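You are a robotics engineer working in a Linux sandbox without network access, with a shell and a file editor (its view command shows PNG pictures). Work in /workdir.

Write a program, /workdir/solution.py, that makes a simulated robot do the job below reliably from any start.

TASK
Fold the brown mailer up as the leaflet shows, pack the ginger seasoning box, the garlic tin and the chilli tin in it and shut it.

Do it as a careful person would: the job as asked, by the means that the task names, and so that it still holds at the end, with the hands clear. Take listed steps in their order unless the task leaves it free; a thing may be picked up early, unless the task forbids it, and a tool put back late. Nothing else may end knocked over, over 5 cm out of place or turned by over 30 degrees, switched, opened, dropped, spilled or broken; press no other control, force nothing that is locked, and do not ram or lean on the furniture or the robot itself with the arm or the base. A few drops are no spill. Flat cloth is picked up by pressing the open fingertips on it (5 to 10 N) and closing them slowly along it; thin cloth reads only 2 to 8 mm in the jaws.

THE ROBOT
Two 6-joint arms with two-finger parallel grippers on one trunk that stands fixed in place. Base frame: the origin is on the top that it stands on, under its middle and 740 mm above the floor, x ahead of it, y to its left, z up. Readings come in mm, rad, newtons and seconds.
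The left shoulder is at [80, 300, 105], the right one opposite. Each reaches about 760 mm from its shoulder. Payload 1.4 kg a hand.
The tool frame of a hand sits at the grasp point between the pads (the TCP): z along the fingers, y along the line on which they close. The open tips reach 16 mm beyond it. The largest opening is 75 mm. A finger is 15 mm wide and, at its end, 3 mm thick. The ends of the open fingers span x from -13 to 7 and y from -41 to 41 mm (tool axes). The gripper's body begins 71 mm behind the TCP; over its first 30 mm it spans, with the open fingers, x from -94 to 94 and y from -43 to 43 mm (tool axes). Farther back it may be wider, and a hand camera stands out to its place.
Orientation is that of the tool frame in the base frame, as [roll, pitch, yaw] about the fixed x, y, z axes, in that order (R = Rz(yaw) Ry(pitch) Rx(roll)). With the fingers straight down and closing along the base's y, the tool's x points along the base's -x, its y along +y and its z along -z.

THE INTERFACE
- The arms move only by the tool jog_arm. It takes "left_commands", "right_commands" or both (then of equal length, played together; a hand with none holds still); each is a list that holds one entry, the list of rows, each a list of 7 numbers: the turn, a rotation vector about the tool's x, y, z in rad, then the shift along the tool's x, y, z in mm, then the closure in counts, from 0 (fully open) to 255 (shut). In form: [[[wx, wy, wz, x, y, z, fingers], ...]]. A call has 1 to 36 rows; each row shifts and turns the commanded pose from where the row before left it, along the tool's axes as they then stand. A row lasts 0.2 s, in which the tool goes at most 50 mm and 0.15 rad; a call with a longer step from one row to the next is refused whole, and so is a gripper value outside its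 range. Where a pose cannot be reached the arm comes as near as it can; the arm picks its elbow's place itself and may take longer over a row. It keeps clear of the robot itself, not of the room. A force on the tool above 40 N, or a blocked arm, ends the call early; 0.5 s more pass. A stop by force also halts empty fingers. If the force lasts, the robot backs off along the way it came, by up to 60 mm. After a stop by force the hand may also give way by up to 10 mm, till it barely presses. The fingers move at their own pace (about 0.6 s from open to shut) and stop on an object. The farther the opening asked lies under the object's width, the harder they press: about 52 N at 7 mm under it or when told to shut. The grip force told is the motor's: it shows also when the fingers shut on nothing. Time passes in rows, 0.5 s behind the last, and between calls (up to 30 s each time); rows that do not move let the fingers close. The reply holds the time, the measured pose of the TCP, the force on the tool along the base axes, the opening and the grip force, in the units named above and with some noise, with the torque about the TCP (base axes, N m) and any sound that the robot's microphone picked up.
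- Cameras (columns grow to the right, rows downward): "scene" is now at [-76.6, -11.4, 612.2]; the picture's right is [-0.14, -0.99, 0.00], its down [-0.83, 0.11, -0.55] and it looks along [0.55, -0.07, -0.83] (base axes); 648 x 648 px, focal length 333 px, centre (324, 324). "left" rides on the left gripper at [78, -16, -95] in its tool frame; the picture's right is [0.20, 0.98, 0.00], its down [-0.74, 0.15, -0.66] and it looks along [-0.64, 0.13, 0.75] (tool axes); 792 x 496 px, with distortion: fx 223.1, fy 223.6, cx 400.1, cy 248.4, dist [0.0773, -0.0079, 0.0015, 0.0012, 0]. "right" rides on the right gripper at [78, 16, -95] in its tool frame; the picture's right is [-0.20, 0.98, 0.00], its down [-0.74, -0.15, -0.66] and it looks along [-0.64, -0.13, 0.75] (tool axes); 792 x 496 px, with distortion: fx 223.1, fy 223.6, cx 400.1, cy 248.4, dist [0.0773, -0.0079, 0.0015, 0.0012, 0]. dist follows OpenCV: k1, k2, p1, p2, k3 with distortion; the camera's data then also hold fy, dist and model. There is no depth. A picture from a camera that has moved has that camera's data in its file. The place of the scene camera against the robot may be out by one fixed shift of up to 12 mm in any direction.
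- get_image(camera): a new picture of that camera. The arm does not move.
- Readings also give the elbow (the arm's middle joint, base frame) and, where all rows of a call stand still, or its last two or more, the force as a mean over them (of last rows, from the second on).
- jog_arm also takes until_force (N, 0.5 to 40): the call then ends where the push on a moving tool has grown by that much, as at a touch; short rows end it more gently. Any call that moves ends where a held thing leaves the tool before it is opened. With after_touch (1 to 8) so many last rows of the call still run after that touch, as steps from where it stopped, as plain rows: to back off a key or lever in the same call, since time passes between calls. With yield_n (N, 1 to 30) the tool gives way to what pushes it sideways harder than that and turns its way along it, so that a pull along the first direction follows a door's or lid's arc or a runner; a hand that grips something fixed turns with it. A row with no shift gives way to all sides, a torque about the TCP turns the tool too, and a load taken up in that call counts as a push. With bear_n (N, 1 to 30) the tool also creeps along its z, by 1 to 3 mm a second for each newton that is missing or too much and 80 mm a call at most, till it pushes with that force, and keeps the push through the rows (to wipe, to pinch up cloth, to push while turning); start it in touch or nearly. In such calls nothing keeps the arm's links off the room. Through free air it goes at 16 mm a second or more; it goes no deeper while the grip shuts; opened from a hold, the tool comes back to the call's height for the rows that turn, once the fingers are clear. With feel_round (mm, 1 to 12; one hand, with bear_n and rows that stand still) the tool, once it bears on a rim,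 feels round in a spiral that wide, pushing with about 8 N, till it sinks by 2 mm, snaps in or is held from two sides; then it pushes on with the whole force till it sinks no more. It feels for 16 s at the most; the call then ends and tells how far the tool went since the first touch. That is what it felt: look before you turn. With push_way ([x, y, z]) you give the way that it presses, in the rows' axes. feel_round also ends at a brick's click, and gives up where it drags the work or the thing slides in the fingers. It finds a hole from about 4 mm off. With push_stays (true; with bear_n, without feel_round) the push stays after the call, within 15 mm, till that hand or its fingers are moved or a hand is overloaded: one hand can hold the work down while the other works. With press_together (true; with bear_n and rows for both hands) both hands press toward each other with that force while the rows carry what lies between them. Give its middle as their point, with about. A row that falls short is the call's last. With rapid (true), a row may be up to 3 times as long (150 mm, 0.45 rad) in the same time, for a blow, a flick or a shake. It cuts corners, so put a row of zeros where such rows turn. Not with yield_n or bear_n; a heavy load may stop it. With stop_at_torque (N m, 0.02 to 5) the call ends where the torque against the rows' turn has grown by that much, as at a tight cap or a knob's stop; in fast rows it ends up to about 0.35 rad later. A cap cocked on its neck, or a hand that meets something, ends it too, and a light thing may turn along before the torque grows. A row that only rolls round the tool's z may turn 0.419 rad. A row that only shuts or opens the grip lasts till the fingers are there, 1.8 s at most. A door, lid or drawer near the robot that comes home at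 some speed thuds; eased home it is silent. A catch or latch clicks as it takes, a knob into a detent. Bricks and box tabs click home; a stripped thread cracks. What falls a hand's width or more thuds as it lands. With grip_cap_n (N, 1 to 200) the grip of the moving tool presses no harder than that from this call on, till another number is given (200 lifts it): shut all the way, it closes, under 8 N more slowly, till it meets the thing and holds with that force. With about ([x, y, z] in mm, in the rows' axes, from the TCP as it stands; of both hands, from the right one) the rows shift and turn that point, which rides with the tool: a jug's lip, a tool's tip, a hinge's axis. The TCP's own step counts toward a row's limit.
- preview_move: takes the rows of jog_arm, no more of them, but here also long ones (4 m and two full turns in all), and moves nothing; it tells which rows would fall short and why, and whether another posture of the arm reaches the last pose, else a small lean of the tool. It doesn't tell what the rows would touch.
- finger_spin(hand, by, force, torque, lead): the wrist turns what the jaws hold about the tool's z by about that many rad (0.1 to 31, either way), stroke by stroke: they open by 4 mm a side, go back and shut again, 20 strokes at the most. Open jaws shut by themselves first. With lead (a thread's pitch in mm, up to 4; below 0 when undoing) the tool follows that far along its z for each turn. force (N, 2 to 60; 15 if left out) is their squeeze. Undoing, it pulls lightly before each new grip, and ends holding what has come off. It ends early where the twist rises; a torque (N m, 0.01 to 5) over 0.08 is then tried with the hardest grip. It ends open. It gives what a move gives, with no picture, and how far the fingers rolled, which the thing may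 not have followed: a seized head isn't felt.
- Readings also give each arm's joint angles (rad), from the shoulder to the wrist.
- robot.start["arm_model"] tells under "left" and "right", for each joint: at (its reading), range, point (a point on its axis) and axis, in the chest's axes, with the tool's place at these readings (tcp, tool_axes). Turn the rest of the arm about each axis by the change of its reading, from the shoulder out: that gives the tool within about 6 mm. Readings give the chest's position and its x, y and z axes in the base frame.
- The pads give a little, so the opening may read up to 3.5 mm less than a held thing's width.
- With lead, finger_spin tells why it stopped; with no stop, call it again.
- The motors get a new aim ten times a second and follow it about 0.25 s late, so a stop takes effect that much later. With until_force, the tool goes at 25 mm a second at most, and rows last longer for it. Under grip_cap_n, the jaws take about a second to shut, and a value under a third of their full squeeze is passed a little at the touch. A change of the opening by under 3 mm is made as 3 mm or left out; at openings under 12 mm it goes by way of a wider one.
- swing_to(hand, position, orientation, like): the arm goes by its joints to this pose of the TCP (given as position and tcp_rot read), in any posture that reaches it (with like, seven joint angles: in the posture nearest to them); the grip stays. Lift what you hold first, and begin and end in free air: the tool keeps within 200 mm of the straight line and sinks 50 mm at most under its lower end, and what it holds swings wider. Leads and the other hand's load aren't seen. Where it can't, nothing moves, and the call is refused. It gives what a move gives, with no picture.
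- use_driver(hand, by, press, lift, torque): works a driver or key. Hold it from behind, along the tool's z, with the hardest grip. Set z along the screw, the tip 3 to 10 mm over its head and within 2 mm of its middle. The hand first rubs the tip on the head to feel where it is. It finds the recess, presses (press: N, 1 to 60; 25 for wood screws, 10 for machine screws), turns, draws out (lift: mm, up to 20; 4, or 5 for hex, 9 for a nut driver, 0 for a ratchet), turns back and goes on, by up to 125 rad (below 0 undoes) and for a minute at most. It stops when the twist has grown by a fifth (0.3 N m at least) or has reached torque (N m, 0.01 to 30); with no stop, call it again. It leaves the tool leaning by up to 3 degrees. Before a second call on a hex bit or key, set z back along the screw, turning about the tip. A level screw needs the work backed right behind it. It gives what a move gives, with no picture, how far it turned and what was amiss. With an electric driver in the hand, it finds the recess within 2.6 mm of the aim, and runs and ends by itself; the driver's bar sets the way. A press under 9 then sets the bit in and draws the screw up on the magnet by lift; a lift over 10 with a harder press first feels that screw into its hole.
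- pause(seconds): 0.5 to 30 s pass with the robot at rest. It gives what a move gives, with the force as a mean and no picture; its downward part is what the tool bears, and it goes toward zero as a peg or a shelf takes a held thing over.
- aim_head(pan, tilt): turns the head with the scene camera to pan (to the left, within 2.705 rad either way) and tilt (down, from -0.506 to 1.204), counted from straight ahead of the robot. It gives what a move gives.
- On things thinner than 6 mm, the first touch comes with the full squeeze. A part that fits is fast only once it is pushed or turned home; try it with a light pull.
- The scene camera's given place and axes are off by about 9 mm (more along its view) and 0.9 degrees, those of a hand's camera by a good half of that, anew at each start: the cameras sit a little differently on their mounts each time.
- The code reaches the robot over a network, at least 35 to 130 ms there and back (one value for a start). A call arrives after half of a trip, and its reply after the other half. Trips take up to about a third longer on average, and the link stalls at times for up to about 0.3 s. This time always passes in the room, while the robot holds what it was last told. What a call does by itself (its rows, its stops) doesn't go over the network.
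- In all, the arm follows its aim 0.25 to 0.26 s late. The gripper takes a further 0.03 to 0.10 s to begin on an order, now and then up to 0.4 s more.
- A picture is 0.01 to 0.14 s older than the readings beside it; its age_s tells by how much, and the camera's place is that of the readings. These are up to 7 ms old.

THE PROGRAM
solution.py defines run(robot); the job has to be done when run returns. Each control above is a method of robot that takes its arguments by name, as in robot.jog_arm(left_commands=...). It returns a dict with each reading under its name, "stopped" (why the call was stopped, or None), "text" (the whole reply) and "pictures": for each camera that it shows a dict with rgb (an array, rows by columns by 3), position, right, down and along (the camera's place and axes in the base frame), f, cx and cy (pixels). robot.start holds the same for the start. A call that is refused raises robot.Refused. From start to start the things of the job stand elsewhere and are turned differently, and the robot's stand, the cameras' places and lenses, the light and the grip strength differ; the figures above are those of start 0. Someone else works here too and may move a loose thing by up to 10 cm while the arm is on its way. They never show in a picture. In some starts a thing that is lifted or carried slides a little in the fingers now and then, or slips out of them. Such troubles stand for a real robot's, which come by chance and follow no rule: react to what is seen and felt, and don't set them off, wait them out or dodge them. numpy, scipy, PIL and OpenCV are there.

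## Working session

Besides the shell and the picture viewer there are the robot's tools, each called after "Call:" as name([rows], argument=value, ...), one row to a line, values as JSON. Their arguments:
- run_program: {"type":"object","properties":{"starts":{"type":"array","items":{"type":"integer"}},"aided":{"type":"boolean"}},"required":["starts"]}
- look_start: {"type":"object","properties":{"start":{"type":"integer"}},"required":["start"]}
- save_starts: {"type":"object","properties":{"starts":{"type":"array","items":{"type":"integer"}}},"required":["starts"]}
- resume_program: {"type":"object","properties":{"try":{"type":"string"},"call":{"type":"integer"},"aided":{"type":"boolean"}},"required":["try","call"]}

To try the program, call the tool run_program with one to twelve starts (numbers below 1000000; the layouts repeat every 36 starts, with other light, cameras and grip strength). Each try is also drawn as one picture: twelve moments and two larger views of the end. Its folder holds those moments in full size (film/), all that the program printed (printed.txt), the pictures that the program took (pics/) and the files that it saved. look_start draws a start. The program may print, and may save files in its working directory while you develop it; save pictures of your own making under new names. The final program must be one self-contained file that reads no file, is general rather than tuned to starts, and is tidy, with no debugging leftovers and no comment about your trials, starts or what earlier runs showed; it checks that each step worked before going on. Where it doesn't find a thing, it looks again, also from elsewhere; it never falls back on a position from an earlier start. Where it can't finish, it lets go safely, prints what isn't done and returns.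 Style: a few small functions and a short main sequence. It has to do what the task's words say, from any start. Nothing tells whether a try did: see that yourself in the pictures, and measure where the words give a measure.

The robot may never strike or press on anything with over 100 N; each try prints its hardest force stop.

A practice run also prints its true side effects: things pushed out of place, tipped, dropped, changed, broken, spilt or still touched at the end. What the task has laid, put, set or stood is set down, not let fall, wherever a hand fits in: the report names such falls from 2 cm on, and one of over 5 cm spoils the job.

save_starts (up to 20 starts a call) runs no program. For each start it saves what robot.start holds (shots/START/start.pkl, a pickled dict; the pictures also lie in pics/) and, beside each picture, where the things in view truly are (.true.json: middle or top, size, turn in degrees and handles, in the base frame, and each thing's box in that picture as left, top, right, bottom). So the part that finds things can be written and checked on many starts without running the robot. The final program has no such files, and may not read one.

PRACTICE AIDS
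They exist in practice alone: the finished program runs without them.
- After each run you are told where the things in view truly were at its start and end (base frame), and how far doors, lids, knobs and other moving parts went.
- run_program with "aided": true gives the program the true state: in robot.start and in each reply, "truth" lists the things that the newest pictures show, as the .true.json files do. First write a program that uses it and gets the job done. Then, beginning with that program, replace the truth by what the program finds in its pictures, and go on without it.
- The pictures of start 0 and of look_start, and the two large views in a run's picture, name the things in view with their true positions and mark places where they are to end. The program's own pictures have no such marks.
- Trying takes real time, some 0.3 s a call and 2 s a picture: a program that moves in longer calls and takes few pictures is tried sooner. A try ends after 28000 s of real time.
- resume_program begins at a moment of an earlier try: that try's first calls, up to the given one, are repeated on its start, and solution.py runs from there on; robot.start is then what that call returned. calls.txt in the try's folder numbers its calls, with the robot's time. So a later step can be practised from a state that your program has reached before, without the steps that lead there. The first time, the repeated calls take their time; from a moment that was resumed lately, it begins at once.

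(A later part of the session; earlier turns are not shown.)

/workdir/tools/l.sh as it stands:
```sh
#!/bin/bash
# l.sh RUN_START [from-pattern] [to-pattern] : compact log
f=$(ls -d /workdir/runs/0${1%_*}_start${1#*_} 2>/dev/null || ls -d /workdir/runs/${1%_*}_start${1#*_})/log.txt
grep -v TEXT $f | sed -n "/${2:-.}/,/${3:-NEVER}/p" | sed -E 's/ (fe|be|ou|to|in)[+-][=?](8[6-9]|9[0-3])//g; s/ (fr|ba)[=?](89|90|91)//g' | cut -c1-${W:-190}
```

```bash
cd /workdir; cat sim/replica.py; ls sim
```

```text
"""Local MuJoCo stand-in for the robot and the mailer (development only)."""
import sys,pickle,copy; sys.path.insert(0,'/workdir')
import mujoco, lib
from lib import *
from scipy.spatial import ConvexHull
import selfcol
K=vec(250,330,330,16,15,9); DT=0.002
def f(*a): return ' '.join(f'{x:.6g}' for x in np.ravel(a))
def mm(*a): return f(np.ravel(a)/1000)
def arm_xml(h,err):
    s=-SIDE[h]; j=lambda i,ax,ref=0: f'<joint name="{h}{i}" axis="{f(ax)}" ref="{ref}" armature="{.1 if i<3 else .004}" damping="{K[i]*.05}" frictionloss="{K[i]*FRICTION[i]}"/>'
    I=lambda m:f'<inertial pos="0 0 0" mass="{m}" diaginertia="{f([m*.002]*3)}"/>'
    G='class="g"'; fing=''
    for sg,n in((1,'a'),(-1,'b')):
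        fing+=f'<body name="{h}{n}" gravcomp="1">{I(.05)}<joint name="{h}{n}" type="slide" axis="0 {sg} 0" range="-0.0005 0.0375" damping="40" armature=".2"/><geom name="{h}_tip{n}" class="pad" mesh="tip{n}"/><geom name="{h}_root{n}" class="pad" mesh="root{n}"/></body>'
    cy=16*s
    return f'''<body pos="{mm(base_of(h)+err[:3])}" gravcomp="1">{I(1)}<joint name="{h}sag" type="slide" axis="0 0 1" stiffness="6000" damping="200"/>
<body gravcomp="1">{I(.5)}{j(0,Z*s)}<body pos=".02 0 0" gravcomp="1">{I(.5)}{j(1,Y)}<geom name="{h}_upper" {G} type="capsule" fromto="0 0 0 0 0 .264" size=".04"/>
<body pos="0 0 .264" gravcomp="1">{I(.5)}{j(2,Y,np.pi/2)}<geom name="{h}_fore" {G} type="capsule" fromto="0 0 .03 .245 0 .06" size=".035"/>
<body pos=".245 0 .06" gravcomp="1">{I(.3)}{j(3,Y)}<geom name="{h}_link" {G} type="capsule" fromto="0 0 0 .074 0 0" size=".033"/><geom name="{h}_m5" {G} type="box" pos=".074 0 .06" size=".03 .03 .03"/>
<body pos=".074 0 0" gravcomp="1">{I(.3)}{j(4,-Z*s,np.pi/2)}<body gravcomp="1">{I(.3)}{j(5,X*s)}
<body name="{h}" pos="{mm(rot(Y*np.pi/2)@(-WRIST+err[3:6]))}" quat="{f(Rotation.from_matrix(rot(Y*np.pi/2)@rot(np.radians(err[6:]))).as_quat()[[3,0,1,2]])}" gravcomp="1">{I(.1)}
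<geom name="{h}_body" {G} type="box" pos="{mm(-42,0,-80)}" size="{mm(48,44,13)}"/><geom name="{h}_motor" {G} type="cylinder" pos="{mm(-44,0,-120)}" size=".031 .04"/>
<geom name="{h}_cam" {G} type="box" pos="{mm(80,cy,-98)}" size="{mm(13,13,13)}"/><geom name="{h}_stick" {G} type="capsule" fromto="{mm(-15,cy*.4,-125,78,cy,-100)}" size=".005"/>
{fing}</body></body></body></body></body></body></body></body>'''
def model_xml(P):
    assets=''
    for sg,n in((1,'a'),(-1,'b')):
        ring=lambda z,x0,t:[(x,sg*y,z) for x in(x0,7 if z<10 else 4) for y in(0,t)]
        assets+=f'<mesh name="tip{n}" vertex="{mm(ring(16,-2,3)+ring(-14,-26,3+30*P["slope"]))}"/><mesh name="root{n}" vertex="{mm(ring(-14,-26,3+30*P["slope"])+ring(-58,-80,3+66*P["slope"]))}"/>'
    def panel(n):
        nonlocal assets
        parent,pt,way,o=PANELS[n]; o=o.copy()
        if n.startswith('inner'): o[:,1]=o[:,1].clip(-230,230)
        if 'ear' in n: o[:,0]=np.sign(o[:,0])*abs(o[:,0]).clip(60.1)
        if n=='base': o[:,1]=o[:,1].clip(-97,97); o[:,0]=o[:,0].clip(-55.2,55.2)
        o=o[ConvexHull(o).vertices]; assets+=f'<mesh name="{n}" vertex="{mm([(*p,z) for p in o for z in (0,3)])}"/>'
        kids=''.join(panel(c) for c in NAMES if PANELS[c][0]==n)
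        g=f'<geom name="{n}" class="card" mesh="{n}"/>'
        if not parent: return f'<body name="base"><freejoint name="base"/>{g}{kids}</body>'
        t=np.cross(way,Z)[:2]; on=o[abs((o-pt[:2])@way[:2])<1]@t; k=P['k']*np.ptp(on)/1000*(P['kt'] if n[:3] in('top','inn') else P['ke'] if 'ear' in n else 1)
        return f'<body name="{n}"><joint name="{n}" pos="{mm(pt)}" axis="{f(way[1],-way[0],0)}" stiffness="{k}" damping="{k*.04}" frictionloss="{k*np.radians(8)}" solimpfriction=".9999 .9999 .001" solreffriction=".004 1" armature="2e-5" range="-2.5 3.1"/>{g}{kids}</body>'
    box=panel('base'); arms=''.join(arm_xml(h,P['err'][h]) for h in HANDS)
    act=''.join(f'<position joint="{h}{i}" kp="{K[i]}"/>' for h in HANDS for i in range(6))+''.join(f'<position name="{h}{n}" joint="{h}{n}" kp="15000" forcelimited="true" forcerange="-52 52"/>' for h in HANDS for n in 'ab')
    eq=''.join(f'<joint joint1="{h}a" joint2="{h}b" solref=".004 1" solimp=".99 .999 .001"/>' for h in HANDS)
    return f'''<mujoco><compiler angle="radian"/><option timestep="{DT}" integrator="implicitfast" cone="elliptic" impratio="5" iterations="30" noslip_iterations="2"><flag multiccd="enable"/></option>
<default><geom solref=".004 1" solimp=".98 .995 .001"/><default class="g"><geom contype="1" conaffinity="6" friction="{P['body']}" priority="2"/></default><default class="pad"><geom type="mesh" contype="1" conaffinity="6" friction="{P['pad']} .004" condim="4" priority="2"/></default>
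<default class="card"><geom type="mesh" contype="2" conaffinity="7" density="150" friction="{P['card']}"/></default></default>
<asset>{assets}</asset><worldbody><geom name="table" type="box" contype="4" conaffinity="3" priority="1" friction="{P['table']}" pos="{mm(P['edge']-500,0,-20)}" size=".5 .8 .02"/>{arms}{box}</worldbody><equality>{eq}</equality><actuator>{act}</actuator></mujoco>'''
START=pickle.load(open('/workdir/shots/20/start.pkl','rb'))
class Sim:
    class Refused(Exception): pass
    def __init__(s,seed=0,noise=1.0,**over):
        r=s.rng=np.random.default_rng(seed); u=lambda a,b:(a+b)/2+noise*r.uniform(-1,1)*(b-a)/2
        s.noise=noise; s.P=P=dict(kt=u(1.8,2.8),ke=1,grip=u(.36,.44),k=u(.6,.9),pad=u(.6,1.1),body=.7,card=u(.4,.7),table=u(.35,.75),edge=u(335,450),slope=u(.27,.38),err={h:noise*r.normal(0,[.7,.7,.5,.7,.7,.3,.3,.3,.3]) for h in HANDS}); P.update(over)
        m=s.m=mujoco.MjModel.from_xml_string(model_xml(P)); d=s.d=mujoco.MjData(m)
        s.qa={h:np.array([m.joint(f'{h}{i}').qposadr[0] for i in range(6)]) for h in HANDS}
        s.ha=np.array([m.joint(n).qposadr[0] for n in NAMES[1:]]); s.creep=np.zeros(16); s.hi=np.zeros(16); s.lo=np.zeros(16); s.b0=m.joint('base').qposadr[0]
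        s.cmd={}; s.grip={}; s.cap={}; s.target={}; s.ga={}; s.latched=set(); s.film=[]; s.bumps={}; s.fmax=0; s.n=0; s.tag=''
        s.owner=np.array([0 if m.geom(i).name.startswith('left_') else 1 if m.geom(i).name.startswith('right_') else -1 for i in range(m.ngeom)])
        for i,h in enumerate(HANDS):
            p,R=vec(300,300*SIDE[h],300),lean(X,45,-X); s.cmd[h]=(p,R); q=ik(h,p,R)[0]; d.qpos[s.qa[h]]=q; d.ctrl[6*i:6*i+6]=q; s.target[h]=q
            s.grip[h]=s.ga[h]=75.; s.cap[h]=52*P['grip']
            for n in 'ab': d.joint(h+n).qpos=.0375; d.actuator(h+n).ctrl=.0375
        s.put(230,0,180)
    def put(s,x,y,front,peaks={}):
        a=np.radians(front)/2; s.d.qpos[s.b0:s.b0+7]=x/1e3,y/1e3,0.0002,np.cos(a),0,0,np.sin(a)
        for n,p in peaks.items():
            i=NAMES.index(n)-1; s.hi[i]=p; s.d.qpos[s.ha[i]]=np.radians(min(.51*p-1,83))
        s.plastic(); mujoco.mj_forward(s.m,s.d); s.start=dict(START,**s.reply())
    def angles(s): return np.degrees(s.d.qpos[s.ha])
    def state(s):
        b=s.d.body('base'); R=b.xmat.reshape(3,3); return np.r_[b.xpos[:2]*1e3,np.degrees(np.arctan2(R[1,0],R[0,0]))%360,s.angles()]
    def plastic(s):
        a=s.angles(); s.hi=np.maximum(s.hi,a); s.lo=np.minimum(s.lo,a)
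        s.creep+=(np.minimum(.83*a-39,76.5)-s.creep).clip(0)*.02/2.5
        rest=np.maximum((.51*s.hi-8).clip(0,76.5),s.creep)+(.51*s.lo+8).clip(None,0)*(s.hi<40)
        for sd in '+-':
            i=[NAMES.index(n+sd)-1 for n in('outer','top','inner')]
            if sd not in s.latched and abs(a[i].sum()-270)<4 and a[i[0]]>85:
                s.latched.add(sd)
                for n in('outer','top','inner'): s.m.joint(n+sd).stiffness[:]*=10; s.m.joint(n+sd).damping[:]*=10
            if sd in s.latched: rest[i]=90
        s.m.qpos_spring[s.ha]=np.radians(rest)
    def forces(s):
        F=np.zeros((2,3)); w=np.zeros(6); c=s.d.contact; o=s.owner[c.geom]
        for i in np.flatnonzero(o.max(1)>=0):
            mujoco.mj_contactForce(s.m,s.d,i,w); g=c.frame[i].reshape(3,3).T@w[:3]; k=int(o[i,1]>=0); F[o[i,k]]+=g*(1 if k else -1)
            a,b=s.m.geom(c.geom[i,k]).name,s.m.geom(c.geom[i,1-k]).name
            if w[0]>.3 and '_tip' not in a and '_root' not in a: key=a[0].upper()+a[a.index('_'):]+':'+b; s.bumps[key]=max(s.bumps.get(key,0),w[0])
        return F
    def tick(s):
        d=s.d
        for i,h in enumerate(HANDS):
            d.ctrl[6*i:6*i+6]+=(s.target[h]-d.ctrl[6*i:6*i+6])*.12
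            s.ga[h]+=np.clip(s.grip[h]-s.ga[h],-2.5,2.5)
            for n in 'ab': a=s.m.actuator(h+n); a.forcerange[:]=-s.cap[h],52; d.ctrl[a.id]=(s.ga[h]-(8 if s.ga[h]<.5 else 0))/2000
        mujoco.mj_step(s.m,d,10); s.plastic(); s.n+=1
        if s.n%10==0: s.film.append((s.tag,d.geom_xpos.copy(),d.geom_xmat.copy()))
    def reading(s,h): return fk(h,s.d.qpos[s.qa[h]])[:2]
    def reply(s,stopped=None):
        r=dict(text='',stopped=stopped,clock=s.d.time); F=s.forces()
        for i,h in enumerate(HANDS):
            p,R=s.reading(h); r[h+'_position']=p; r[h+'_tcp_rot']=Rotation.from_matrix(R).as_euler('xyz')
            r[h+'_finger_gap']=max(0,2000*s.d.joint(h+'a').qpos[0]-.7); r[h+'_wrist_force']=F[i]+s.rng.normal(0,1.2*s.noise,3); r[h+'_wrist_torque']=np.zeros(3); r[h+'_joint angles']=[0]*7
        return r
    def swing_to(s,**k): return s.reply()
    def jog_arm(s,until_force=None,grip_cap_n=None,**k):
        rows={h:k[h+'_commands'][0] for h in HANDS if h+'_commands' in k}; stopped=None; F0=s.F=s.forces()
        for h in rows:
            if grip_cap_n: s.cap[h]=min(grip_cap_n,52)*s.P['grip']
        for i in range(len(next(iter(rows.values())))):
            old=dict(s.cmd); n=10
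            for h in rows:
                assert np.linalg.norm(rows[h][i][:3])<.15 and np.linalg.norm(rows[h][i][3:6])<50
                s.grip[h]=75*(1-rows[h][i][6]/255)
                if until_force: n=max(n,int(np.linalg.norm(rows[h][i][3:6])*2))
            for t in range(1,n+1):
                for h in rows:
                    r=np.array(rows[h][i][:6])*t/n; p,R=old[h]; s.cmd[h]=(p+R@r[3:],R@rot(r[:3]))
                    if t%2==0: s.target[h]=ik(h,*s.cmd[h])[0]
                s.tick()
                if t%2==0:
                    F=s.F=.5*s.F+.5*s.forces(); big=np.linalg.norm(F,axis=1).max(); s.fmax=max(s.fmax,big)
                    if big>40: stopped='force'
                    if until_force and max(np.linalg.norm((F-F0)[HANDS.index(h)]) for h in rows)>until_force: stopped='touch'
                    if stopped: break
            if stopped:
                for h in rows: s.cmd[h]=s.reading(h); s.target[h]=ik(h,*s.cmd[h])[0]
                break
        for _ in range(30): s.tick()
        return s.reply(stopped)
    def pause(s,seconds):
        for _ in range(int(seconds*50)): s.tick()
        return s.reply()
    def aim_head(s,**k): return s.reply()
    def preview_move(s,**k): return selfcol.preview(s.cmd,k)
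    def shapes(s):
        if not hasattr(s,'_sh'):
            s._sh=[]; m=s.m
            for i in range(m.ngeom):
                g=m.geom(i); z=g.size; t=g.type[0]; ring=np.array([(np.cos(a),np.sin(a),0) for a in np.arange(10)*np.pi/5])*z[0]
                if t==7: k=g.dataid[0]; v=m.mesh_vert[m.mesh_vertadr[k]:][:m.mesh_vertnum[k]].astype(float)
                elif t==6: v=np.array([(a,b,c) for a in(-1,1) for b in(-1,1) for c in(-1,1)])*z
                else: v=np.r_[ring+Z*z[1],ring-Z*z[1]]
                H=ConvexHull(v); n=g.name
                col=(225,225,225) if n=='table' else (90,110,170) if n.startswith('left_') else (100,160,100) if n.startswith('right_') else (235,150,90) if 'ear' in n else (200,120,160) if 'wing' in n else (230,200,110) if n[:3] in('inn','top','tuc') else (205,165,115)
                s._sh.append((n,v,H.equations,H.simplices,col))
        return s._sh
    def draw(s,frame=-1,az=200,el=30,span=420,size=330,centre=None):
        tag,xp,xm=s.film[frame]; e=vec(np.cos(np.radians(az))*np.cos(np.radians(el)),np.sin(np.radians(az))*np.cos(np.radians(el)),np.sin(np.radians(el)))
        r=unit(np.cross(Z,e)); A=np.array([r,np.cross(r,e),e]); c=vec(*s.state()[:2],55) if centre is None else vec(*centre); k=size/span
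        im=np.full((size,size,3),255,np.uint8); zb=np.full((size,size),-1e9); ids=np.full((size,size),-1); yy,xx=np.mgrid[:size,:size]
        for i,(n,v,eq,tri,col) in enumerate(s.shapes()):
            if n.endswith(('upper','fore')): continue
            R=A@xm[i].reshape(3,3); w=(v@R.T*1e3+A@(xp[i]*1e3-c))*k+(size/2,size/2,0)
            for t,q in zip(tri,eq):
                nn=R@q[:3]
                if nn[2]<1e-3: continue
                mk=np.zeros((size,size),np.uint8); cv2.fillConvexPoly(mk,np.int32(w[t,:2]*16),1,shift=4); mk=mk>0
                z=(w[t[0],2]-((xx[mk]-w[t[0],0])*nn[0]+(yy[mk]-w[t[0],1])*nn[1])/nn[2]).clip(w[t,2].min(),w[t,2].max()); ok=z>zb[mk]; a,b=yy[mk][ok],xx[mk][ok]
                zb[a,b]=z[ok]; im[a,b]=np.array(col)*(.55+.45*abs(nn@unit(vec(.3,-.5,.8)))); ids[a,b]=i
        im[1:,1:][(ids[1:,1:]!=ids[:-1,1:])|(ids[1:,1:]!=ids[1:,:-1])]=40
        cv2.putText(im,f'{frame} {tag}',(3,12),0,.4,(200,0,0),1); return im
    def sheet(s,frames,cols=4,views=({},),out='/workdir/out/a.png'):
        from PIL import Image
        ims=[s.draw(fr,**v) for v in views for fr in frames]
        while len(ims)%cols: ims.append(ims[0]*0+255)
        Image.fromarray(np.vstack([np.hstack(ims[i:i+cols]) for i in range(0,len(ims),cols)])).save(out)
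def I(v): return '('+','.join(str(int(round(x))) for x in v)+')'
SH={n:(''.join(w[0] for w in n.rstrip('+-').split()) if 'ear' in n else n.rstrip('+-')[:2])+(n[-1] if n[-1] in '+-' else '') for n in NAMES}
def show(st): return I(st[:3])+' '+' '.join(f"{SH[n]}={a:.0f}" for n,a in zip(NAMES[1:],st[3:]) if abs(a)>2.5)
class SRig(Rig):
    loud=False
    def __init__(s,sim):
        Rig.__init__(s,sim)
        for a in s.arms.values(): a.set_error(np.r_[np.zeros(8),2.5,np.zeros(6)])
    def play(s,plans,**k):
        r=Rig.play(s,plans,**k); sim=s.robot
        if s.loud or (r and r!='touch' and s.loud is not None):
            o=f'{len(sim.film)-1} {sim.tag}'
            for h in plans: a=s.arms[h]; p,R=a.pose(); o+=f" {h[0].upper()}{I(p+R[:,2]*TIP)} e{I(p-a.goal[0])} F{I(a.force)} g{a.gap:.0f}"
            print(o,r or '','|',show(sim.state()),' '.join(f'{k}{v:.0f}' for k,v in sim.bumps.items())); sim.bumps={}
        return r
    def say(s,*a):
        sim=s.robot
        if s.loud is not None: print(len(sim.film)-1,*a,'|',show(sim.state()),' '.join(f'{k}{v:.0f}' for k,v in sim.bumps.items())); sim.bumps={}
def look(rig,box,*a,**k):
    sim=rig.robot
    if not isinstance(sim,Sim): return True
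    rig.box=box; box.state[:]=sim.state()+sim.noise*sim.rng.normal(0,np.r_[1,1,.4,np.ones(16)*1.5]); return True
lib.look=look
def fresh(seed=0,noise=1.0,pose=(230,0,180),peaks={},**over):
    sim=Sim(seed,noise,**over); sim.put(*pose,peaks); sim.pause(.5); rig=SRig(sim); box=Box(*pose); look(rig,box); return sim,rig,box

class Ideal:
    """no physics: perfect tracking, records joint room and nearness to the mast"""
    def __init__(s):
        s.P={h:[vec(300,300*SIDE[h],300),lean(X,45,-X),75] for h in HANDS}; s.start=dict(START,**s.out()); s.clear(); s.film=[0]; s.tag=''; s.bumps={}
    def clear(s): s.room={h:(9,0) for h in HANDS}; s.mast=999; s.base=999; s.t=0
    def out(s):
        r=dict(text='',stopped=None)
        for h,(p,R,g) in s.P.items(): r.update({h+'_position':p,h+'_tcp_rot':Rotation.from_matrix(R).as_euler('xyz'),h+'_finger_gap':max(g,20),h+'_wrist_force':np.zeros(3)})
        return r
    def jog_arm(s,**k):
        s.t+=.6+.2*max(len(k.get(h+'_commands',[[]])[0]) for h in HANDS)
        for h in HANDS:
            for row in k.get(h+'_commands',[[]])[0]:
                p,R,g=s.P[h]; p=p+R@row[3:6]; R=R@rot(row[:3]); s.P[h]=[p,R,75*(1-row[6]/255)]
                q,room=ik(h,p,R); s.room[h]=min(s.room[h],(room,int(np.minimum(q-Q_LOW,Q_HIGH-q).argmin())+1))
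                pts=[p+R@a for a in(Z*16,WRIST,vec(80,0,-95))]; s.mast=min(s.mast,selfcol.body_gap(h,p,R)); s.base=min(s.base,selfcol.hand_gap(s.P['left'][:2],s.P['right'][:2]))
        return s.out()
    def aim_head(s,**k): return s.out()
    def preview_move(s,**k): return selfcol.preview(s.P,k)
def kin(skill,angles={},poses=((245,-20),(295,0),(345,0),(245,-100),(295,-120),(345,-120))):
    for x,y in poses:
        r=Ideal(); rig=Rig(r)
        for a in rig.arms.values(): a.set_error(np.r_[np.zeros(8),2.5,np.zeros(6)])
        box=rig.box=Box(x,y,180).bent(angles); stand_by(rig,box,*HANDS); r.clear(); e=''
        try: skill(rig,box)
        except Failed as x_: e=str(x_)
        print(e and f'[{x},{y}: {e[4:9]}{e[e.find(chr(91)):] if chr(91) in e else chr(63)}]' or ''.join(f'{h[0]}{r.room[h][0]:.2f}j{r.room[h][1]} ' for h in HANDS if r.room[h][0]<9)+f'B{r.mast:.0f} H{r.base:.0f}',end=' | ')
    print(f't{r.t:.0f}')
def contacts(sim,hand='right'):
    """contacts of a hand: panel, flat place on it, place in the tool frame, force"""
    d,m=sim.d,sim.m; b=d.body(hand); R=b.xmat.reshape(3,3); w=np.zeros(6); o={}
    for i,c in enumerate(d.contact):
        n=[m.geom(g).name for g in c.geom]; k=[x.startswith(hand) for x in n]
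        if sum(k)!=1: continue
        mujoco.mj_contactForce(m,d,i,w); j=k.index(False); pb=d.body(m.geom(c.geom[j]).bodyid[0])
        if w[0]>.2: o.setdefault((n[j],n[1-j][-4:]),[]).append((w[0],pb.xmat.reshape(3,3).T@(c.pos-pb.xpos)*1e3,R.T@(c.pos-b.xpos)*1e3))
    return ' '.join(f"{k[0]}/{k[1]}:{I(max(v,key=lambda a:a[0])[1][:2])}t{I(max(v,key=lambda a:a[0])[2])}N{sum(a[0] for a in v):.0f}" for k,v in o.items())
layouts.pkl
replica.py
selfcol.py
```

```bash
cd /workdir; for t in 50_95 50_88 48_69; do echo == $t; W=170 tools/l.sh $t 'MARK raise_walls' 'fold_back' | head -24; done; W=200 tools/l.sh 48_42 'MARK roll_sides' 'MARK pack' | grep -E 'LOOK|g50' | cut -c1-150
```

```text
== 50_95
#165 t=230 MARK raise_walls | T(242,5,2)179 fr?60
#168 lever L(224,205,72) e(0,-1,-1) F(0,1,0) g75  | T(242,5,2)179 fr=60
#169 lever L(227,206,7) e(2,1,0) F(0,0,2) g75  | T(242,5,2)179 fr=60
#170 lever L(225,206,6) e(1,0,-1) F(2,0,1) g75  | T(242,5,2)179 fr=60
#171 lever L(221,210,-1) e(6,-10,5) F(1,-3,24) g75  | T(242,5,2)179 fr=60
#172 lever L(221,209,-1) e(6,-10,5) F(0,3,26) g66  | T(241,8,2)179 fr=60
#174 lever L(220,197,30) e(-10,31,31) F(0,2,17) g47  | T(241,8,2)179 fr=60 in-=50
#175 lever L(225,195,36) e(0,0,2) F(1,-2,0) g75  | T(243,2,2)179 fr=60 in-=25
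#176 lever L(225,206,75) e(1,0,0) F(0,1,0) g75  | T(243,2,2)179 fr=60 in-=25
#181 t=262 LOOK s25 0.92 d(1,-2,0) in-:26/25 | T(243,2,2)179 fr=60 in-=25
#184 lever R(240,-202,73) e(-1,1,2) F(0,-1,1) g75  | T(243,2,2)179 fr=60 in-=25
#185 lever R(241,-201,6) e(0,2,0) F(0,0,1) g75  | T(243,2,2)179 fr=60 in-=25
#186 lever R(240,-203,5) e(-1,0,-1) F(2,1,0) g75  | T(243,2,2)179 fr=60 in-=25
#187 lever R(240,-203,5) e(-1,0,-1) F(-1,0,-1) g75  | T(243,2,2)179 fr=60 in-=25
#188 lever R(242,-207,-3) e(-5,6,5) F(2,-1,21) g75  | T(243,2,2)179 fr=60 in-=25
#189 lever R(241,-205,-3) e(-5,8,5) F(1,-1,20) g57  | T(242,-2,2)179 fr=60 in-=25
#191 lever R(243,-191,24) e(-14,-34,35) F(1,0,18) g50  | T(241,-1,2)180 fr=60 in+=49 in-=25
#192 lever R(246,-192,31) e(4,-2,0) F(0,1,0) g69  | T(241,0,2)180 fr=60 in+=24 in-=25
#193 lever R(242,-206,74) e(1,-2,1) F(2,1,0) g75  | T(241,0,2)180 fr=60 in+=24 in-=25
#198 t=295 LOOK s25 0.89 d(1,-2,0) in+:28/24 | T(241,0,2)180 fr?60 in+=24 in-=25
#201 fold_back R(185,-15,110) e(-2,-2,0) F(0,1,0) g0  | T(241,0,2)180 fr=60 in+=24 in-=25
== 50_88
#199 t=271 MARK raise_walls | T(247,-68,2)178 fr=53
#202 lever L(235,137,73) e(-1,1,0) F(0,1,1) g75  | T(247,-68,2)178 fr=53
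#203 lever L(235,136,8) e(-1,0,1) F(0,0,1) g75  | T(247,-68,2)178 fr=53
#204 lever L(237,136,7) e(0,0,0) F(0,0,2) g75  | T(247,-68,2)178 fr=53
#205 lever L(233,141,-3) e(4,-11,4) F(1,0,20) g75  | T(247,-68,2)178 fr=53
#206 lever L(233,141,-2) e(4,-12,4) F(0,1,21) g62  | T(247,-65,2)177 fr=53
#208 lever L(232,130,21) e(-8,27,21) F(0,0,20) g59  | T(246,-65,2)177 fr=53 in-=38
#209 lever L(238,133,29) e(2,3,0) F(0,-1,0) g74  | T(247,-69,2)178 fr=53 in-=14
#210 lever L(238,139,74) e(2,2,0) F(0,0,1) g74  | T(247,-69,2)178 fr=53 in-=14
#215 t=302 LOOK s25 0.90 d(0,0,0) in-:14/14 | T(247,-69,2)178 fr?53 in-=14
#218 lever R(239,-271,71) e(-1,1,0) F(0,0,1) g75  | T(247,-69,2)178 fr=53 in-=14
#219 lever R(239,-271,5) e(-1,1,-1) F(0,-1,0) g75  | T(247,-69,2)178 fr=53 in-=14
#220 lever R(237,-274,-3) e(-9,8,5) F(2,2,24) g75  | T(247,-69,2)178 fr=53 in-=14
#221 lever R(237,-273,-3) e(-10,8,5) F(2,-1,26) g62  | T(246,-74,2)178 fr=53 in-=14
#223 lever R(238,-260,24) e(-19,-27,30) F(0,-1,15) g51  | T(247,-72,2)178 fr=53 in+=50 in-=15
#224 lever R(241,-263,33) e(1,-2,1) F(0,2,0) g74  | T(247,-71,2)178 fr=53 in+=25 in-=15
#225 lever R(240,-274,72) e(0,-1,-1) F(0,0,-2) g74  | T(247,-71,2)178 fr=53 in+=25 in-=15
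#230 t=333 LOOK s25 0.89 d(1,1,0) in+:25/25 | T(247,-71,2)178 fr?53 in+=25 in-=15
#235 fold_back R(190,-77,109) e(-2,1,-1) F(1,1,1) g0  | T(247,-71,2)178 fr=53 in+=25 in-=15
== 48_69
#159 t=229 MARK raise_walls | T(295,-13,2)179 fr?56
#162 lever L(299,185,72) e(-1,-3,0) F(0,-1,2) g75  | T(295,-13,2)179 fr=56
#163 lever L(299,186,7) e(-1,-2,1) F(0,-1,1) g75  | T(295,-13,2)179 fr=56
#164 lever L(299,186,5) e(-1,-1,-1) F(-2,0,-1) g75  | T(295,-13,2)179 fr=56
#165 lever L(300,186,5) e(0,-2,0) F(-2,0,0) g75  | T(295,-13,2)179 fr=56
#166 lever L(300,186,5) e(0,-2,-1) F(2,-1,0) g75  | T(295,-13,2)179 fr=56
#167 lever L(301,191,-2) e(-4,-7,7) F(0,2,23) g75  | T(295,-13,2)179 fr=56
#168 lever L(302,188,-2) e(-4,-9,7) F(-1,1,21) g61  | T(294,-10,2)178 fr=56
#169 lever L(301,180,18) e(-13,25,22) F(-2,3,13) g56  | T(294,-10,2)178 fr=56 to-=2 in-=37
#170 lever L(306,184,30) e(5,3,3) F(2,-2,0) g73  | T(297,-15,2)178 fr=56 in-=13
#171 lever L(304,194,84) e(4,5,1) F(0,0,-1) g73  | T(297,-15,2)178 fr=56 in-=13
#175 t=255 LOOK s25 0.86 d(2,-2,1) in-:12/13 | T(297,-15,2)178 fr=56 in-=13
#178 lever R(291,-219,71) e(-3,1,-1) F(1,0,1) g75  | T(297,-15,2)178 fr=56 in-=13
#179 lever R(292,-219,5) e(-1,1,-1) F(-1,0,1) g75  | T(297,-15,2)178 fr=56 in-=13
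#180 lever R(293,-220,4) e(-1,0,-2) F(-2,-1,0) g75  | T(297,-15,2)178 fr=56 in-=13
#181 lever R(295,-220,5) e(1,0,-1) F(-2,0,-1) g75  | T(297,-15,2)178 fr=56 in-=13
#182 lever R(296,-225,-3) e(-4,5,6) F(2,0,17) g75  | T(297,-15,2)178 fr=56 in-=13
#183 lever R(296,-221,-3) e(-3,9,6) F(2,2,17) g58  | T(297,-18,2)178 fr=55 in-=13
#184 lever R(297,-209,18) e(-12,-23,22) F(0,-1,18) g57  | T(295,-18,2)179 fr=55 in+=37 in-=13
#185 lever R(299,-214,28) e(5,-3,2) F(0,0,0) g69  | T(297,-14,2)179 fr=55 in+=12 in-=13
#186 lever R(297,-224,85) e(3,-3,2) F(0,0,0) g72  | T(297,-14,2)179 fr=55 in+=12 in-=13
#190 t=277 LOOK s25 0.93 d(0,-2,0) in+:15/12 | T(297,-14,2)179 fr=55 in+=12 in-=13
#193 fold_back R(240,-71,112) e(-2,0,2) F(0,0,1) g0  | T(297,-14,2)179 fr=55 in+=12 in-=13
#333 t=530 LOOK s25 0.82 d(-1,0,0) ba:93/92 | T(280,-79,2)178 fr=77 ba=92 li=-11 fe+=95 be+=84 in+=19 in-?11
#335 t=534 LOOK s25 0.88 d(0,1,0)  | T(278,-79,2)178 fr=88 ba=92 li=-11 fe+=95 be+=84 in+=19 in-?11
#340 roll_side L(276,38,76) e(-2,1,0) F(-3,2,1) g50  | T(275,-90,2)176 ba?92 li?-11 fe+=95 be+=84 in+?19 ou-=74 to-=8 in-=22
#355 t=582 LOOK s25 0.89 d(0,2,0) ou-:91/90 to-:88/82 | T(289,-84,2)177 t1 fr=87 li=-13 fe+=95 be+=84 in+=19 to-?82 in-=98
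#359 t=589 LOOK s25 0.89 d(-1,2,-1) fr:87/87 to-:88/82 | T(283,-86,2)177 fr?87 li?-13 fe+=95 be+=84 in+=19 to-=82 in-?98
#368 t=602 LOOK s25 0.86 d(0,1,0) to-:88/82 | T(279,-1,2)180 li=-13 fe+=95 be+=84 in+?19 to-=82 in-=98
#373 roll_side R(271,-116,74) e(-2,0,-2) F(1,-3,1) g50  | T(279,1,2)181 li?-13 fe+=95 ou+=81 to+=6 in+=31 to-=82 in-=98
#396 t=663 LOOK s25 0.67 d(0,-2,0) ou+:98/90 wi+:-0/44 | T(288,-1,5)181 t4 li=-14 wi+?44 to-=82 in-=97
#398 t=663 LOOK s120 0.68 d(0,-2,0) ou+:92/90 wi+:-0/44 | T(288,-1,5)181 t4 li=-14 wi+?44 to-=82 in-=97
#402 t=672 LOOK s25 0.77 d(0,-1,0) fr:89/90 wi+:0/44 to-:89/82 | T(283,-2,2)181 li?-13 wi+=44 to-=82 in-=97
```

```bash
cd /workdir; W=175 tools/l.sh 50_72 'grip_front' 'FAILED' | head -60
```

```text
#275 grip_front L(252,-59,116) e(-1,-2,-2) F(2,-1,1) g40  | T(361,-100,2)185 fr=51 ba=92 li=-8 be+?-28 in+=26 be-?-28 in-?15 wi-=-6
#276 grip_front L(279,-56,30) e(1,-1,-1) F(0,1,1) g40  | T(361,-100,2)185 fr=51 ba=92 li=-8 be+?-28 in+=26 be-=-28 in-=15 wi-=-6
#277 grip_front L(279,-57,30) e(2,-2,-1) F(0,0,1) g3  | T(361,-101,2)184 fr=52 li=-8 be+?-28 in+=26 be-=-28 in-=15 wi-=-6
#278 slide_front L(197,-22,32) e(-1,-2,0) F(0,-2,-1) g3  | T(277,-73,2)179 t1 fr=50 li=-8 be+?-28 in+=26 be-=-28 in-=15 wi-=-6
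#279 slide_front L(212,-21,35) e(7,-19,12) F(-3,1,12) g3  | T(276,-72,2)180 fr=77 li=-8 be+?-28 in+=26 be-=-28 in-=15 wi-=-6
#280 t=409 LOOK s25 0.97 d(0,0,0)  | T(276,-72,2)180 fr=77 li=-8 be+?-28 in+=26 be-=-28 in-=15 wi-=-6
#283 fold_front_ear R(186,-201,94) e(1,1,1) F(1,0,1) g0  | T(276,-72,2)180 fr=77 li?-8 be+?-28 in+=26 be-=-28 in-=15 wi-?-6
#285 fold_front_ear R(225,-137,34) e(1,-1,1) F(0,-2,0) g27  | T(280,-70,2)181 fr=77 ba=88 li?-8 fe+=153 be+=-28 in+=26 be-=-28 in-?15 wi-?-6
#286 fold_front_ear R(238,-174,116) e(2,3,0) F(-1,0,-1) g58  | T(280,-70,2)181 fr=77 ba=88 li?-8 be+?-28 in+=26 be-=-28 in-?15 wi-?-6
#291 t=427 LOOK s25 0.85 d(0,1,0) fe+:86/89 | T(280,-71,2)181 fr=77 ba=88 li=-8 be+?-28 in+=26 be-=-28 in-=15 wi-=-6
#294 fold_back_ear R(382,-245,53) e(-1,1,-1) F(-2,1,0) g0  | T(280,-71,2)181 fr=77 ba=88 li?-8 be+=-28 in+=26 be-=-28 in-?15 wi-?-6
#296 fold_back_ear R(309,-131,18) e(-4,2,-1) F(-1,0,0) g0  | T(280,-71,2)181 fr=77 ba=81 li=-8 be+=142 in+=26 be-?-28 in-?15 wi-?-6
#297 fold_back_ear R(307,-256,55) e(4,1,-1) F(-1,2,0) g0  | T(280,-71,2)181 fr=77 ba=79 li?-8 be+=83 in+=26 be-?-28 in-?15 wi-?-6
#302 t=450 LOOK s25 0.86 d(0,1,0) ba:80/79 be+:81/83 | T(280,-71,2)181 fr=76 ba=79 li=-8 be+?83 in+=26 be-=-28 in-=15 wi-=-7
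#303 release_front L(215,-23,128) e(1,-4,-1) F(0,0,-1) g40  | T(285,-70,2)179 fr=53 ba=81 li=-8 be+?83 in+=26 be-=-25 in-?15 wi-=-7
#307 t=458 LOOK s25 0.96 d(0,0,0) fr:54/53 | T(285,-70,2)179 fr?53 ba?81 li?-8 be+=83 in+=26 be-?-25 in-=15 wi-=-7
#310 grip_front R(179,-121,119) e(-2,0,-1) F(-2,2,1) g40  | T(285,-70,2)179 fr=53 ba=81 li=-8 be+=83 in+=26 be-?-25 in-=15 wi-?-7
#311 grip_front R(180,-124,98) e(-25,-2,65) F(-1,0,1) g40 STOP out of reach | T(285,-70,2)179 fr=53 ba=81 li=-8 be+=83 in+=26 be-?-25 in-?15 wi-?-7
#312 grip_front R(206,-115,34) e(1,6,2) F(-1,0,2) g0  | T(285,-70,2)179 fr=41 ba=81 li=-9 be+=83 in+=26 be-?-25 in-?15 wi-?-7
#313 slide_front R(201,-117,36) e(2,8,3) F(1,1,1) g0  | T(285,-70,2)179 fr=41 ba=81 li=-9 be+=83 in+=26 be-?-25 in-?15 wi-?-7
#314 slide_front R(203,-134,27) e(3,6,2) F(0,-1,0) g0  | T(281,-72,2)179 fr=40 ba=80 li=-9 fe+=85 be+=83 in+=26 be-?-25 in-?15 wi-?-7
#315 t=470 LOOK s25 0.75 d(-1,0,0) fr:74/40 | T(281,-72,2)179 fr=40 ba=80 li=-9 fe+=85 be+=83 in+=26 be-?-25 in-?15 wi-?-7
#316 t=470 LOOK s120 0.75 d(-1,0,0) fr:74/40 | T(281,-72,2)179 fr=40 ba=80 li=-9 fe+=85 be+=83 in+=26 be-?-25 in-?15 wi-?-7
#319 fold_front_ear L(192,60,92) e(0,-1,0) F(0,0,2) g0  | T(281,-72,2)179 fr=40 ba=80 li?-9 fe+=85 be+=83 in+=26 be-?-25 in-=15 wi-?-7
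#321 fold_front_ear L(225,-4,31) e(-3,2,-2) F(0,2,-1) g28  | T(292,-117,2)165 fr=37 ba=80 li?-9 fe+=85 be+=82 in+=26 be-?-25 in-=15 wi-?-7
#322 fold_front_ear L(243,31,116) e(2,-2,-1) F(0,0,-2) g61  | T(292,-119,2)163 fr=38 ba=80 li?-9 fe+=85 be+=82 in+=26 be-?-25 in-=15 wi-?-7
#327 t=489 LOOK s25 0.14 d(-6,72,12) fr:73/38 fe-:74/-0 | T(292,-119,2)163 fr=38 ba=80 li=-9 fe+=85 be+=82 in+=26 be-?-25 in-?15 wi-?-7
#329 t=489 LOOK s120 0.68 d(0,0,0) fr:76/38 fe-:90/-0 | T(292,-119,2)163 fr=38 ba=80 li=-9 fe+=85 be+=82 in+=26 be-?-25 in-?15 wi-?-7
#332 fold_back_ear L(441,22,48) e(1,-1,-1) F(-3,0,1) g0  | T(292,-119,2)163 fr=38 ba=80 li?-9 fe+=85 be+=82 in+?26 be-=-25 in-=15 wi-=-7
#334 fold_back_ear L(342,-70,21) e(-1,-1,-1) F(0,1,1) g0  | T(240,-155,2)186 fr=41 ba=81 li=-9 fe+=85 be+=82 in+?26 be-=-21 in-?15 wi-=-7
#335 fold_back_ear L(372,52,57) e(4,-1,-2) F(-1,0,0) g0  | T(240,-155,2)186 fr=41 ba=81 li=-9 fe+=85 be+=82 in+?26 be-=-21 in-?15 wi-=-7
#340 t=514 LOOK s25 0.20 d(30,9,-10) fr:82/41 ba:93/81 fe-:89/-0 be-:87/-21 | T(240,-155,2)186 fr=41 ba=81 li=-9 fe+=85 be+=82 in+?26 be-=-21 in-?15 wi-=-7
#342 t=514 LOOK s120 0.70 d(-2,1,0) fr:67/41 ba:83/81 fe-:90/-0 be-:-21/-21 | T(240,-155,2)186 fr=41 ba=81 li=-9 fe+=85 be+=82 in+?26 be-=-21 in-?15 wi-=-7
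#345 fold_back_ear L(313,38,48) e(-2,0,-2) F(0,0,0) g0  | T(240,-155,2)186 fr=41 ba=81 li=-9 fe+=85 be+=82 in+?26 be-=-21 in-=15 wi-=-7
#347 fold_back_ear L(265,-91,23) e(-1,-2,1) F(0,2,3) g0  | T(209,-201,2)210 fr=45 ba=84 li=-9 fe+=85 be+=82 in+?26 be-=-19 in-=15 wi-=-7
#348 fold_back_ear L(241,31,60) e(1,-2,1) F(0,-1,-1) g0  | T(210,-201,2)211 fr=45 ba=83 li=-9 fe+=85 be+=82 in+?26 be-=-21 in-=15 wi-=-7
#353 t=542 LOOK s25 0.13 d(-1,17,-13) fr:67/45 ba:84/83 fe-:90/-0 be-:27/-21 | T(210,-201,2)211 fr=45 ba=83 li=-9 fe+=85 be+=82 in+?26 be-=-21 in-=15 wi-=-7
#355 t=542 LOOK s120 0.50 d(-7,-2,-2) fr:56/45 ba:84/83 fe-:90/-0 be-:-22/-21 | T(210,-201,2)211 fr=45 ba=83 li=-9 fe+=85 be+=82 in+?26 be-=-21 in-=15 wi-=-7
#360 t=547 LOOK s25 0.67 d(-2,-1,0) ba:85/83 fe-:89/-0 be-:-22/-21 | T(210,-201,2)211 fr=45 ba=83 li=-9 fe+=85 be+=82 in+?26 be-=-21 in-=15 wi-=-7
#362 t=547 LOOK s120 0.68 d(-3,-1,0) ba:84/83 fe-:89/-0 be-:-23/-21 | T(210,-201,2)211 fr=45 ba=83 li=-9 fe+=85 be+=82 in+?26 be-=-21 in-=15 wi-=-7
#362 t=547 FAILED the back ear- will not fold | T(210,-201,2)211 fr=45 ba=83 li=-9 fe+=85 be+=82 in+?26 be-=-21 in-=15 wi-=-7
```

```bash
cd /workdir; W=150 tools/l.sh 50_80 'release_front' 'FAILED' | head -12; grep -h "out of reach" runs/050_*/log.txt | cut -c1-170 | head -20; grep -l "out of reach" runs/050_*/log.txt; grep -h STOP runs/050_*/log.txt | grep -v reach | cut -c1-170
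```

```text
#315 release_front L(215,-30,130) e(0,-4,0) F(-1,0,-2) g39  | T(289,-76,2)182 fr=54 ba=78 li=-6 be+?84 in+=24 be-=-19 in-?16 wi-=-7
#319 t=511 LOOK s25 0.95 d(-1,0,-1) fr:54/54 | T(289,-76,2)182 fr?54 ba?78 li?-6 be+=84 in+=24 be-?-19 in-=16 wi-=-7
#322 grip_front R(187,-132,119) e(2,-1,-1) F(1,0,1) g40  | T(289,-76,2)182 fr=54 ba=78 li=-6 be+=84 in+=24 be-?-19 in-=16 wi-?-7
#323 grip_front R(187,-133,98) e(-22,-3,66) F(1,0,1) g40 STOP out of reach | T(289,-76,2)182 fr=54 ba=78 li=-6 be+=84 in+=24 be-?-19 in-?16 wi-?-7
#324 grip_front R(210,-126,36) e(0,4,3) F(0,0,0) g0  | T(289,-76,2)182 fr=42 ba=78 li=-7 be+=84 in+=24 be-?-19 in-?16 wi-?-7
#325 slide_front R(199,-123,37) e(0,5,4) F(1,0,0) g0  | T(287,-77,2)181 fr=41 ba=78 li=-7 be+=84 in+=24 be-?-19 in-?16 wi-?-7
#326 slide_front R(203,-140,28) e(3,4,3) F(-1,0,-1) g0  | T(283,-79,2)181 fr=37 ba=78 li=-7 be+=84 in+=24 be-?-19 in-?16 wi-?-7
#327 t=525 LOOK s25 0.83 d(-4,0,-1) fr:67/37 | T(283,-79,2)181 fr=37 ba=78 li=-7 be+=84 in+=24 be-?-19 in-?16 wi-?-7
#330 fold_front_ear L(183,51,86) e(-1,0,-2) F(1,0,0) g0  | T(283,-79,2)181 fr=37 ba=78 li?-7 be+=84 in+=24 be-?-19 in-=16 wi-?-7
#332 fold_front_ear L(222,-9,30) e(1,4,-2) F(0,2,0) g27  | T(291,-145,2)155 fr=40 ba=77 li?-7 be+=83 in+=24 be-?-19 in-=16 wi-?-7
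#333 fold_front_ear L(235,23,116) e(2,-3,-2) F(0,-2,-1) g61  | T(291,-148,2)153 fr=40 ba=77 li=-7 be+=83 in+=24 be-?-19 in-?16 wi-?-7
#338 t=544 LOOK s25 0.15 d(14,68,17) fr:67/40 fe-:72/0 | T(291,-148,2)153 fr=40 ba=77 li=-7 be+=83 in+=24 be-?-19 in-?16 wi-?-7
   TEXT ["right hand out of reach, approached as far as the arm can: row 15 (row 15: the arm would meet the robot's body; short by 4.0 mm and 0.017 rad)"]
#226 fold_back R(263,-109,2) e(27,27,28) F(-4,-3,22) g0 STOP out of reach | T(295,-80,2)179 fr=56 in+=25 in-?25
   TEXT ["right hand out of reach, approached as far as the arm can: row 1 (row 1: the arm would meet the robot's body; short by 7.0 mm and 0.0 rad)"]
#311 grip_front R(180,-124,98) e(-25,-2,65) F(-1,0,1) g40 STOP out of reach | T(285,-70,2)179 fr=53 ba=81 li=-8 fe+=89 be+=83 in+=26 be-?-25 in-?15 wi-?-7
   TEXT ["right hand out of reach, approached as far as the arm can: row 1 (row 1: the arm would meet the robot's body; short by 8.0 mm and 0.0 rad)"]
#323 grip_front R(187,-133,98) e(-22,-3,66) F(1,0,1) g40 STOP out of reach | T(289,-76,2)182 fr=54 ba=78 li=-6 fe+=91 be+=84 in+=24 be-?-19 in-?16 wi-?-7
   TEXT ["right hand out of reach, approached as far as the arm can: row 2 (row 2: the arm would meet the robot's body; short by 6.0 mm and 0.017 rad)"]
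#239 fold_back L(338,17,76) e(31,9,-7) F(3,1,-5) g34 STOP out of reach | T(293,-64,8)180 t3 fr=56 ba=88 li=2 ou+=2 in+?25 in-=15
runs/050_start102/log.txt
runs/050_start72/log.txt
runs/050_start80/log.txt
runs/050_start89/log.txt
#121 lever R(289,-91,1) e(-8,-12,11) F(0,1,8) g50 STOP stopped in row 1 (right hand): the force on the tool passed  | T(218,-153,2)13 fr=37
#279 fold_back_ear R(340,-227,2) e(42,-93,-16) F(-1,0,1) g0 STOP stopped in row 7 (right hand): the force on the tool passed  | T(275,-75,2)180 fr=77 ba=88 li?-8 fe+=99 b
#114 lever R(377,-202,0) e(-7,-10,10) F(3,1,6) g53 STOP stopped in row 1 (right hand): the force on the tool passed  | T(303,-265,2)14 fr=25
#77 lever L(315,236,1) e(-11,6,10) F(1,-2,7) g67 STOP stopped in row 1 (left hand): the force on the tool passed i | T(243,168,2)16 fr=3
#71 lever L(322,293,0) e(-12,6,9) F(2,-2,8) g66 STOP stopped in row 1 (left hand): the force on the tool passed i | T(241,237,2)10 
#95 lever L(306,295,0) e(-22,5,9) F(1,-2,7) g26 STOP stopped in row 1 (left hand): the force on the tool passed i | T(248,241,2)11 fr=82
#179 lever L(338,230,-1) e(-7,-9,9) F(2,-1,7) g68 STOP stopped in row 1 (left hand): the force on the tool passed i | T(335,28,2)180 fr=64
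#80 lever L(321,145,16) e(-1,1,-9) F(3,-2,4) g42 STOP stopped in row 2 (left hand): the force on the tool passed i | T(264,192,3)356 t1 fr=114
#181 lever R(314,-193,0) e(6,10,8) F(0,-2,6) g63 STOP stopped in row 1 (right hand): the force on the tool passed  | T(336,9,2)180 fr=65 in-=25
#124 lever R(269,-162,0) e(-9,-17,9) F(-1,4,16) g33 STOP stopped in row 3 (right hand): the force on the tool passed  | T(236,-239,2)34 fr=76
#230 fold_back R(255,-110,12) e(-5,-7,-1) F(0,0,-1) g0 STOP stopped in row 7 (right hand): the force on the tool passed  | T(286,-74,2)179 fr=58 in+=25 in-?15
#238 fold_back L(341,15,80) e(40,6,1) F(0,0,-2) g33 STOP stopped in row 31 (right hand): the force on the tool passed | T(294,-64,9)179 t4 fr=56 ba=86 li=2 ou+=2 in+?25 i
#289 fold_back L(242,-10,58) e(54,-88,93) F(0,1,6) g3 STOP stopped in row 4 (left hand): the arm was blocked; the comma | T(265,-105,2)183 fr=54 ba=143 li=-11 in+?24 be-=
#293 fold_back L(233,-7,49) e(52,-94,90) F(-2,2,7) g3 STOP stopped in row 33 (left hand): the force on the tool passed  | T(258,-104,2)181 fr=54 ba=151 li=-21 in+=24 be-=
#92 lever L(244,117,0) e(-26,-8,9) F(-2,1,3) g2 STOP stopped in row 1 (left hand): the force on the tool passed i | T(225,47,2)37 fr=80
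#88 lever L(294,140,-2) e(-11,-6,8) F(-1,1,4) g53 STOP stopped in row 1 (left hand): the force on the tool passed i | T(223,203,2)347 fr=33
#318 lever R(313,-237,-1) e(-31,4,9) F(-1,0,3) g2 STOP stopped in row 4 (right hand): the force on the tool passed  | T(278,-172,2)335 fr=81
#69 lever L(301,82,1) e(-9,10,12) F(0,-2,6) g70 STOP stopped in row 1 (left hand): the force on the tool passed i | T(222,141,2)351 
#93 lever L(288,86,1) e(-18,13,12) F(1,-2,6) g24 STOP stopped in row 1 (left hand): the force on the tool passed i | T(232,141,2)353 fr=82
```

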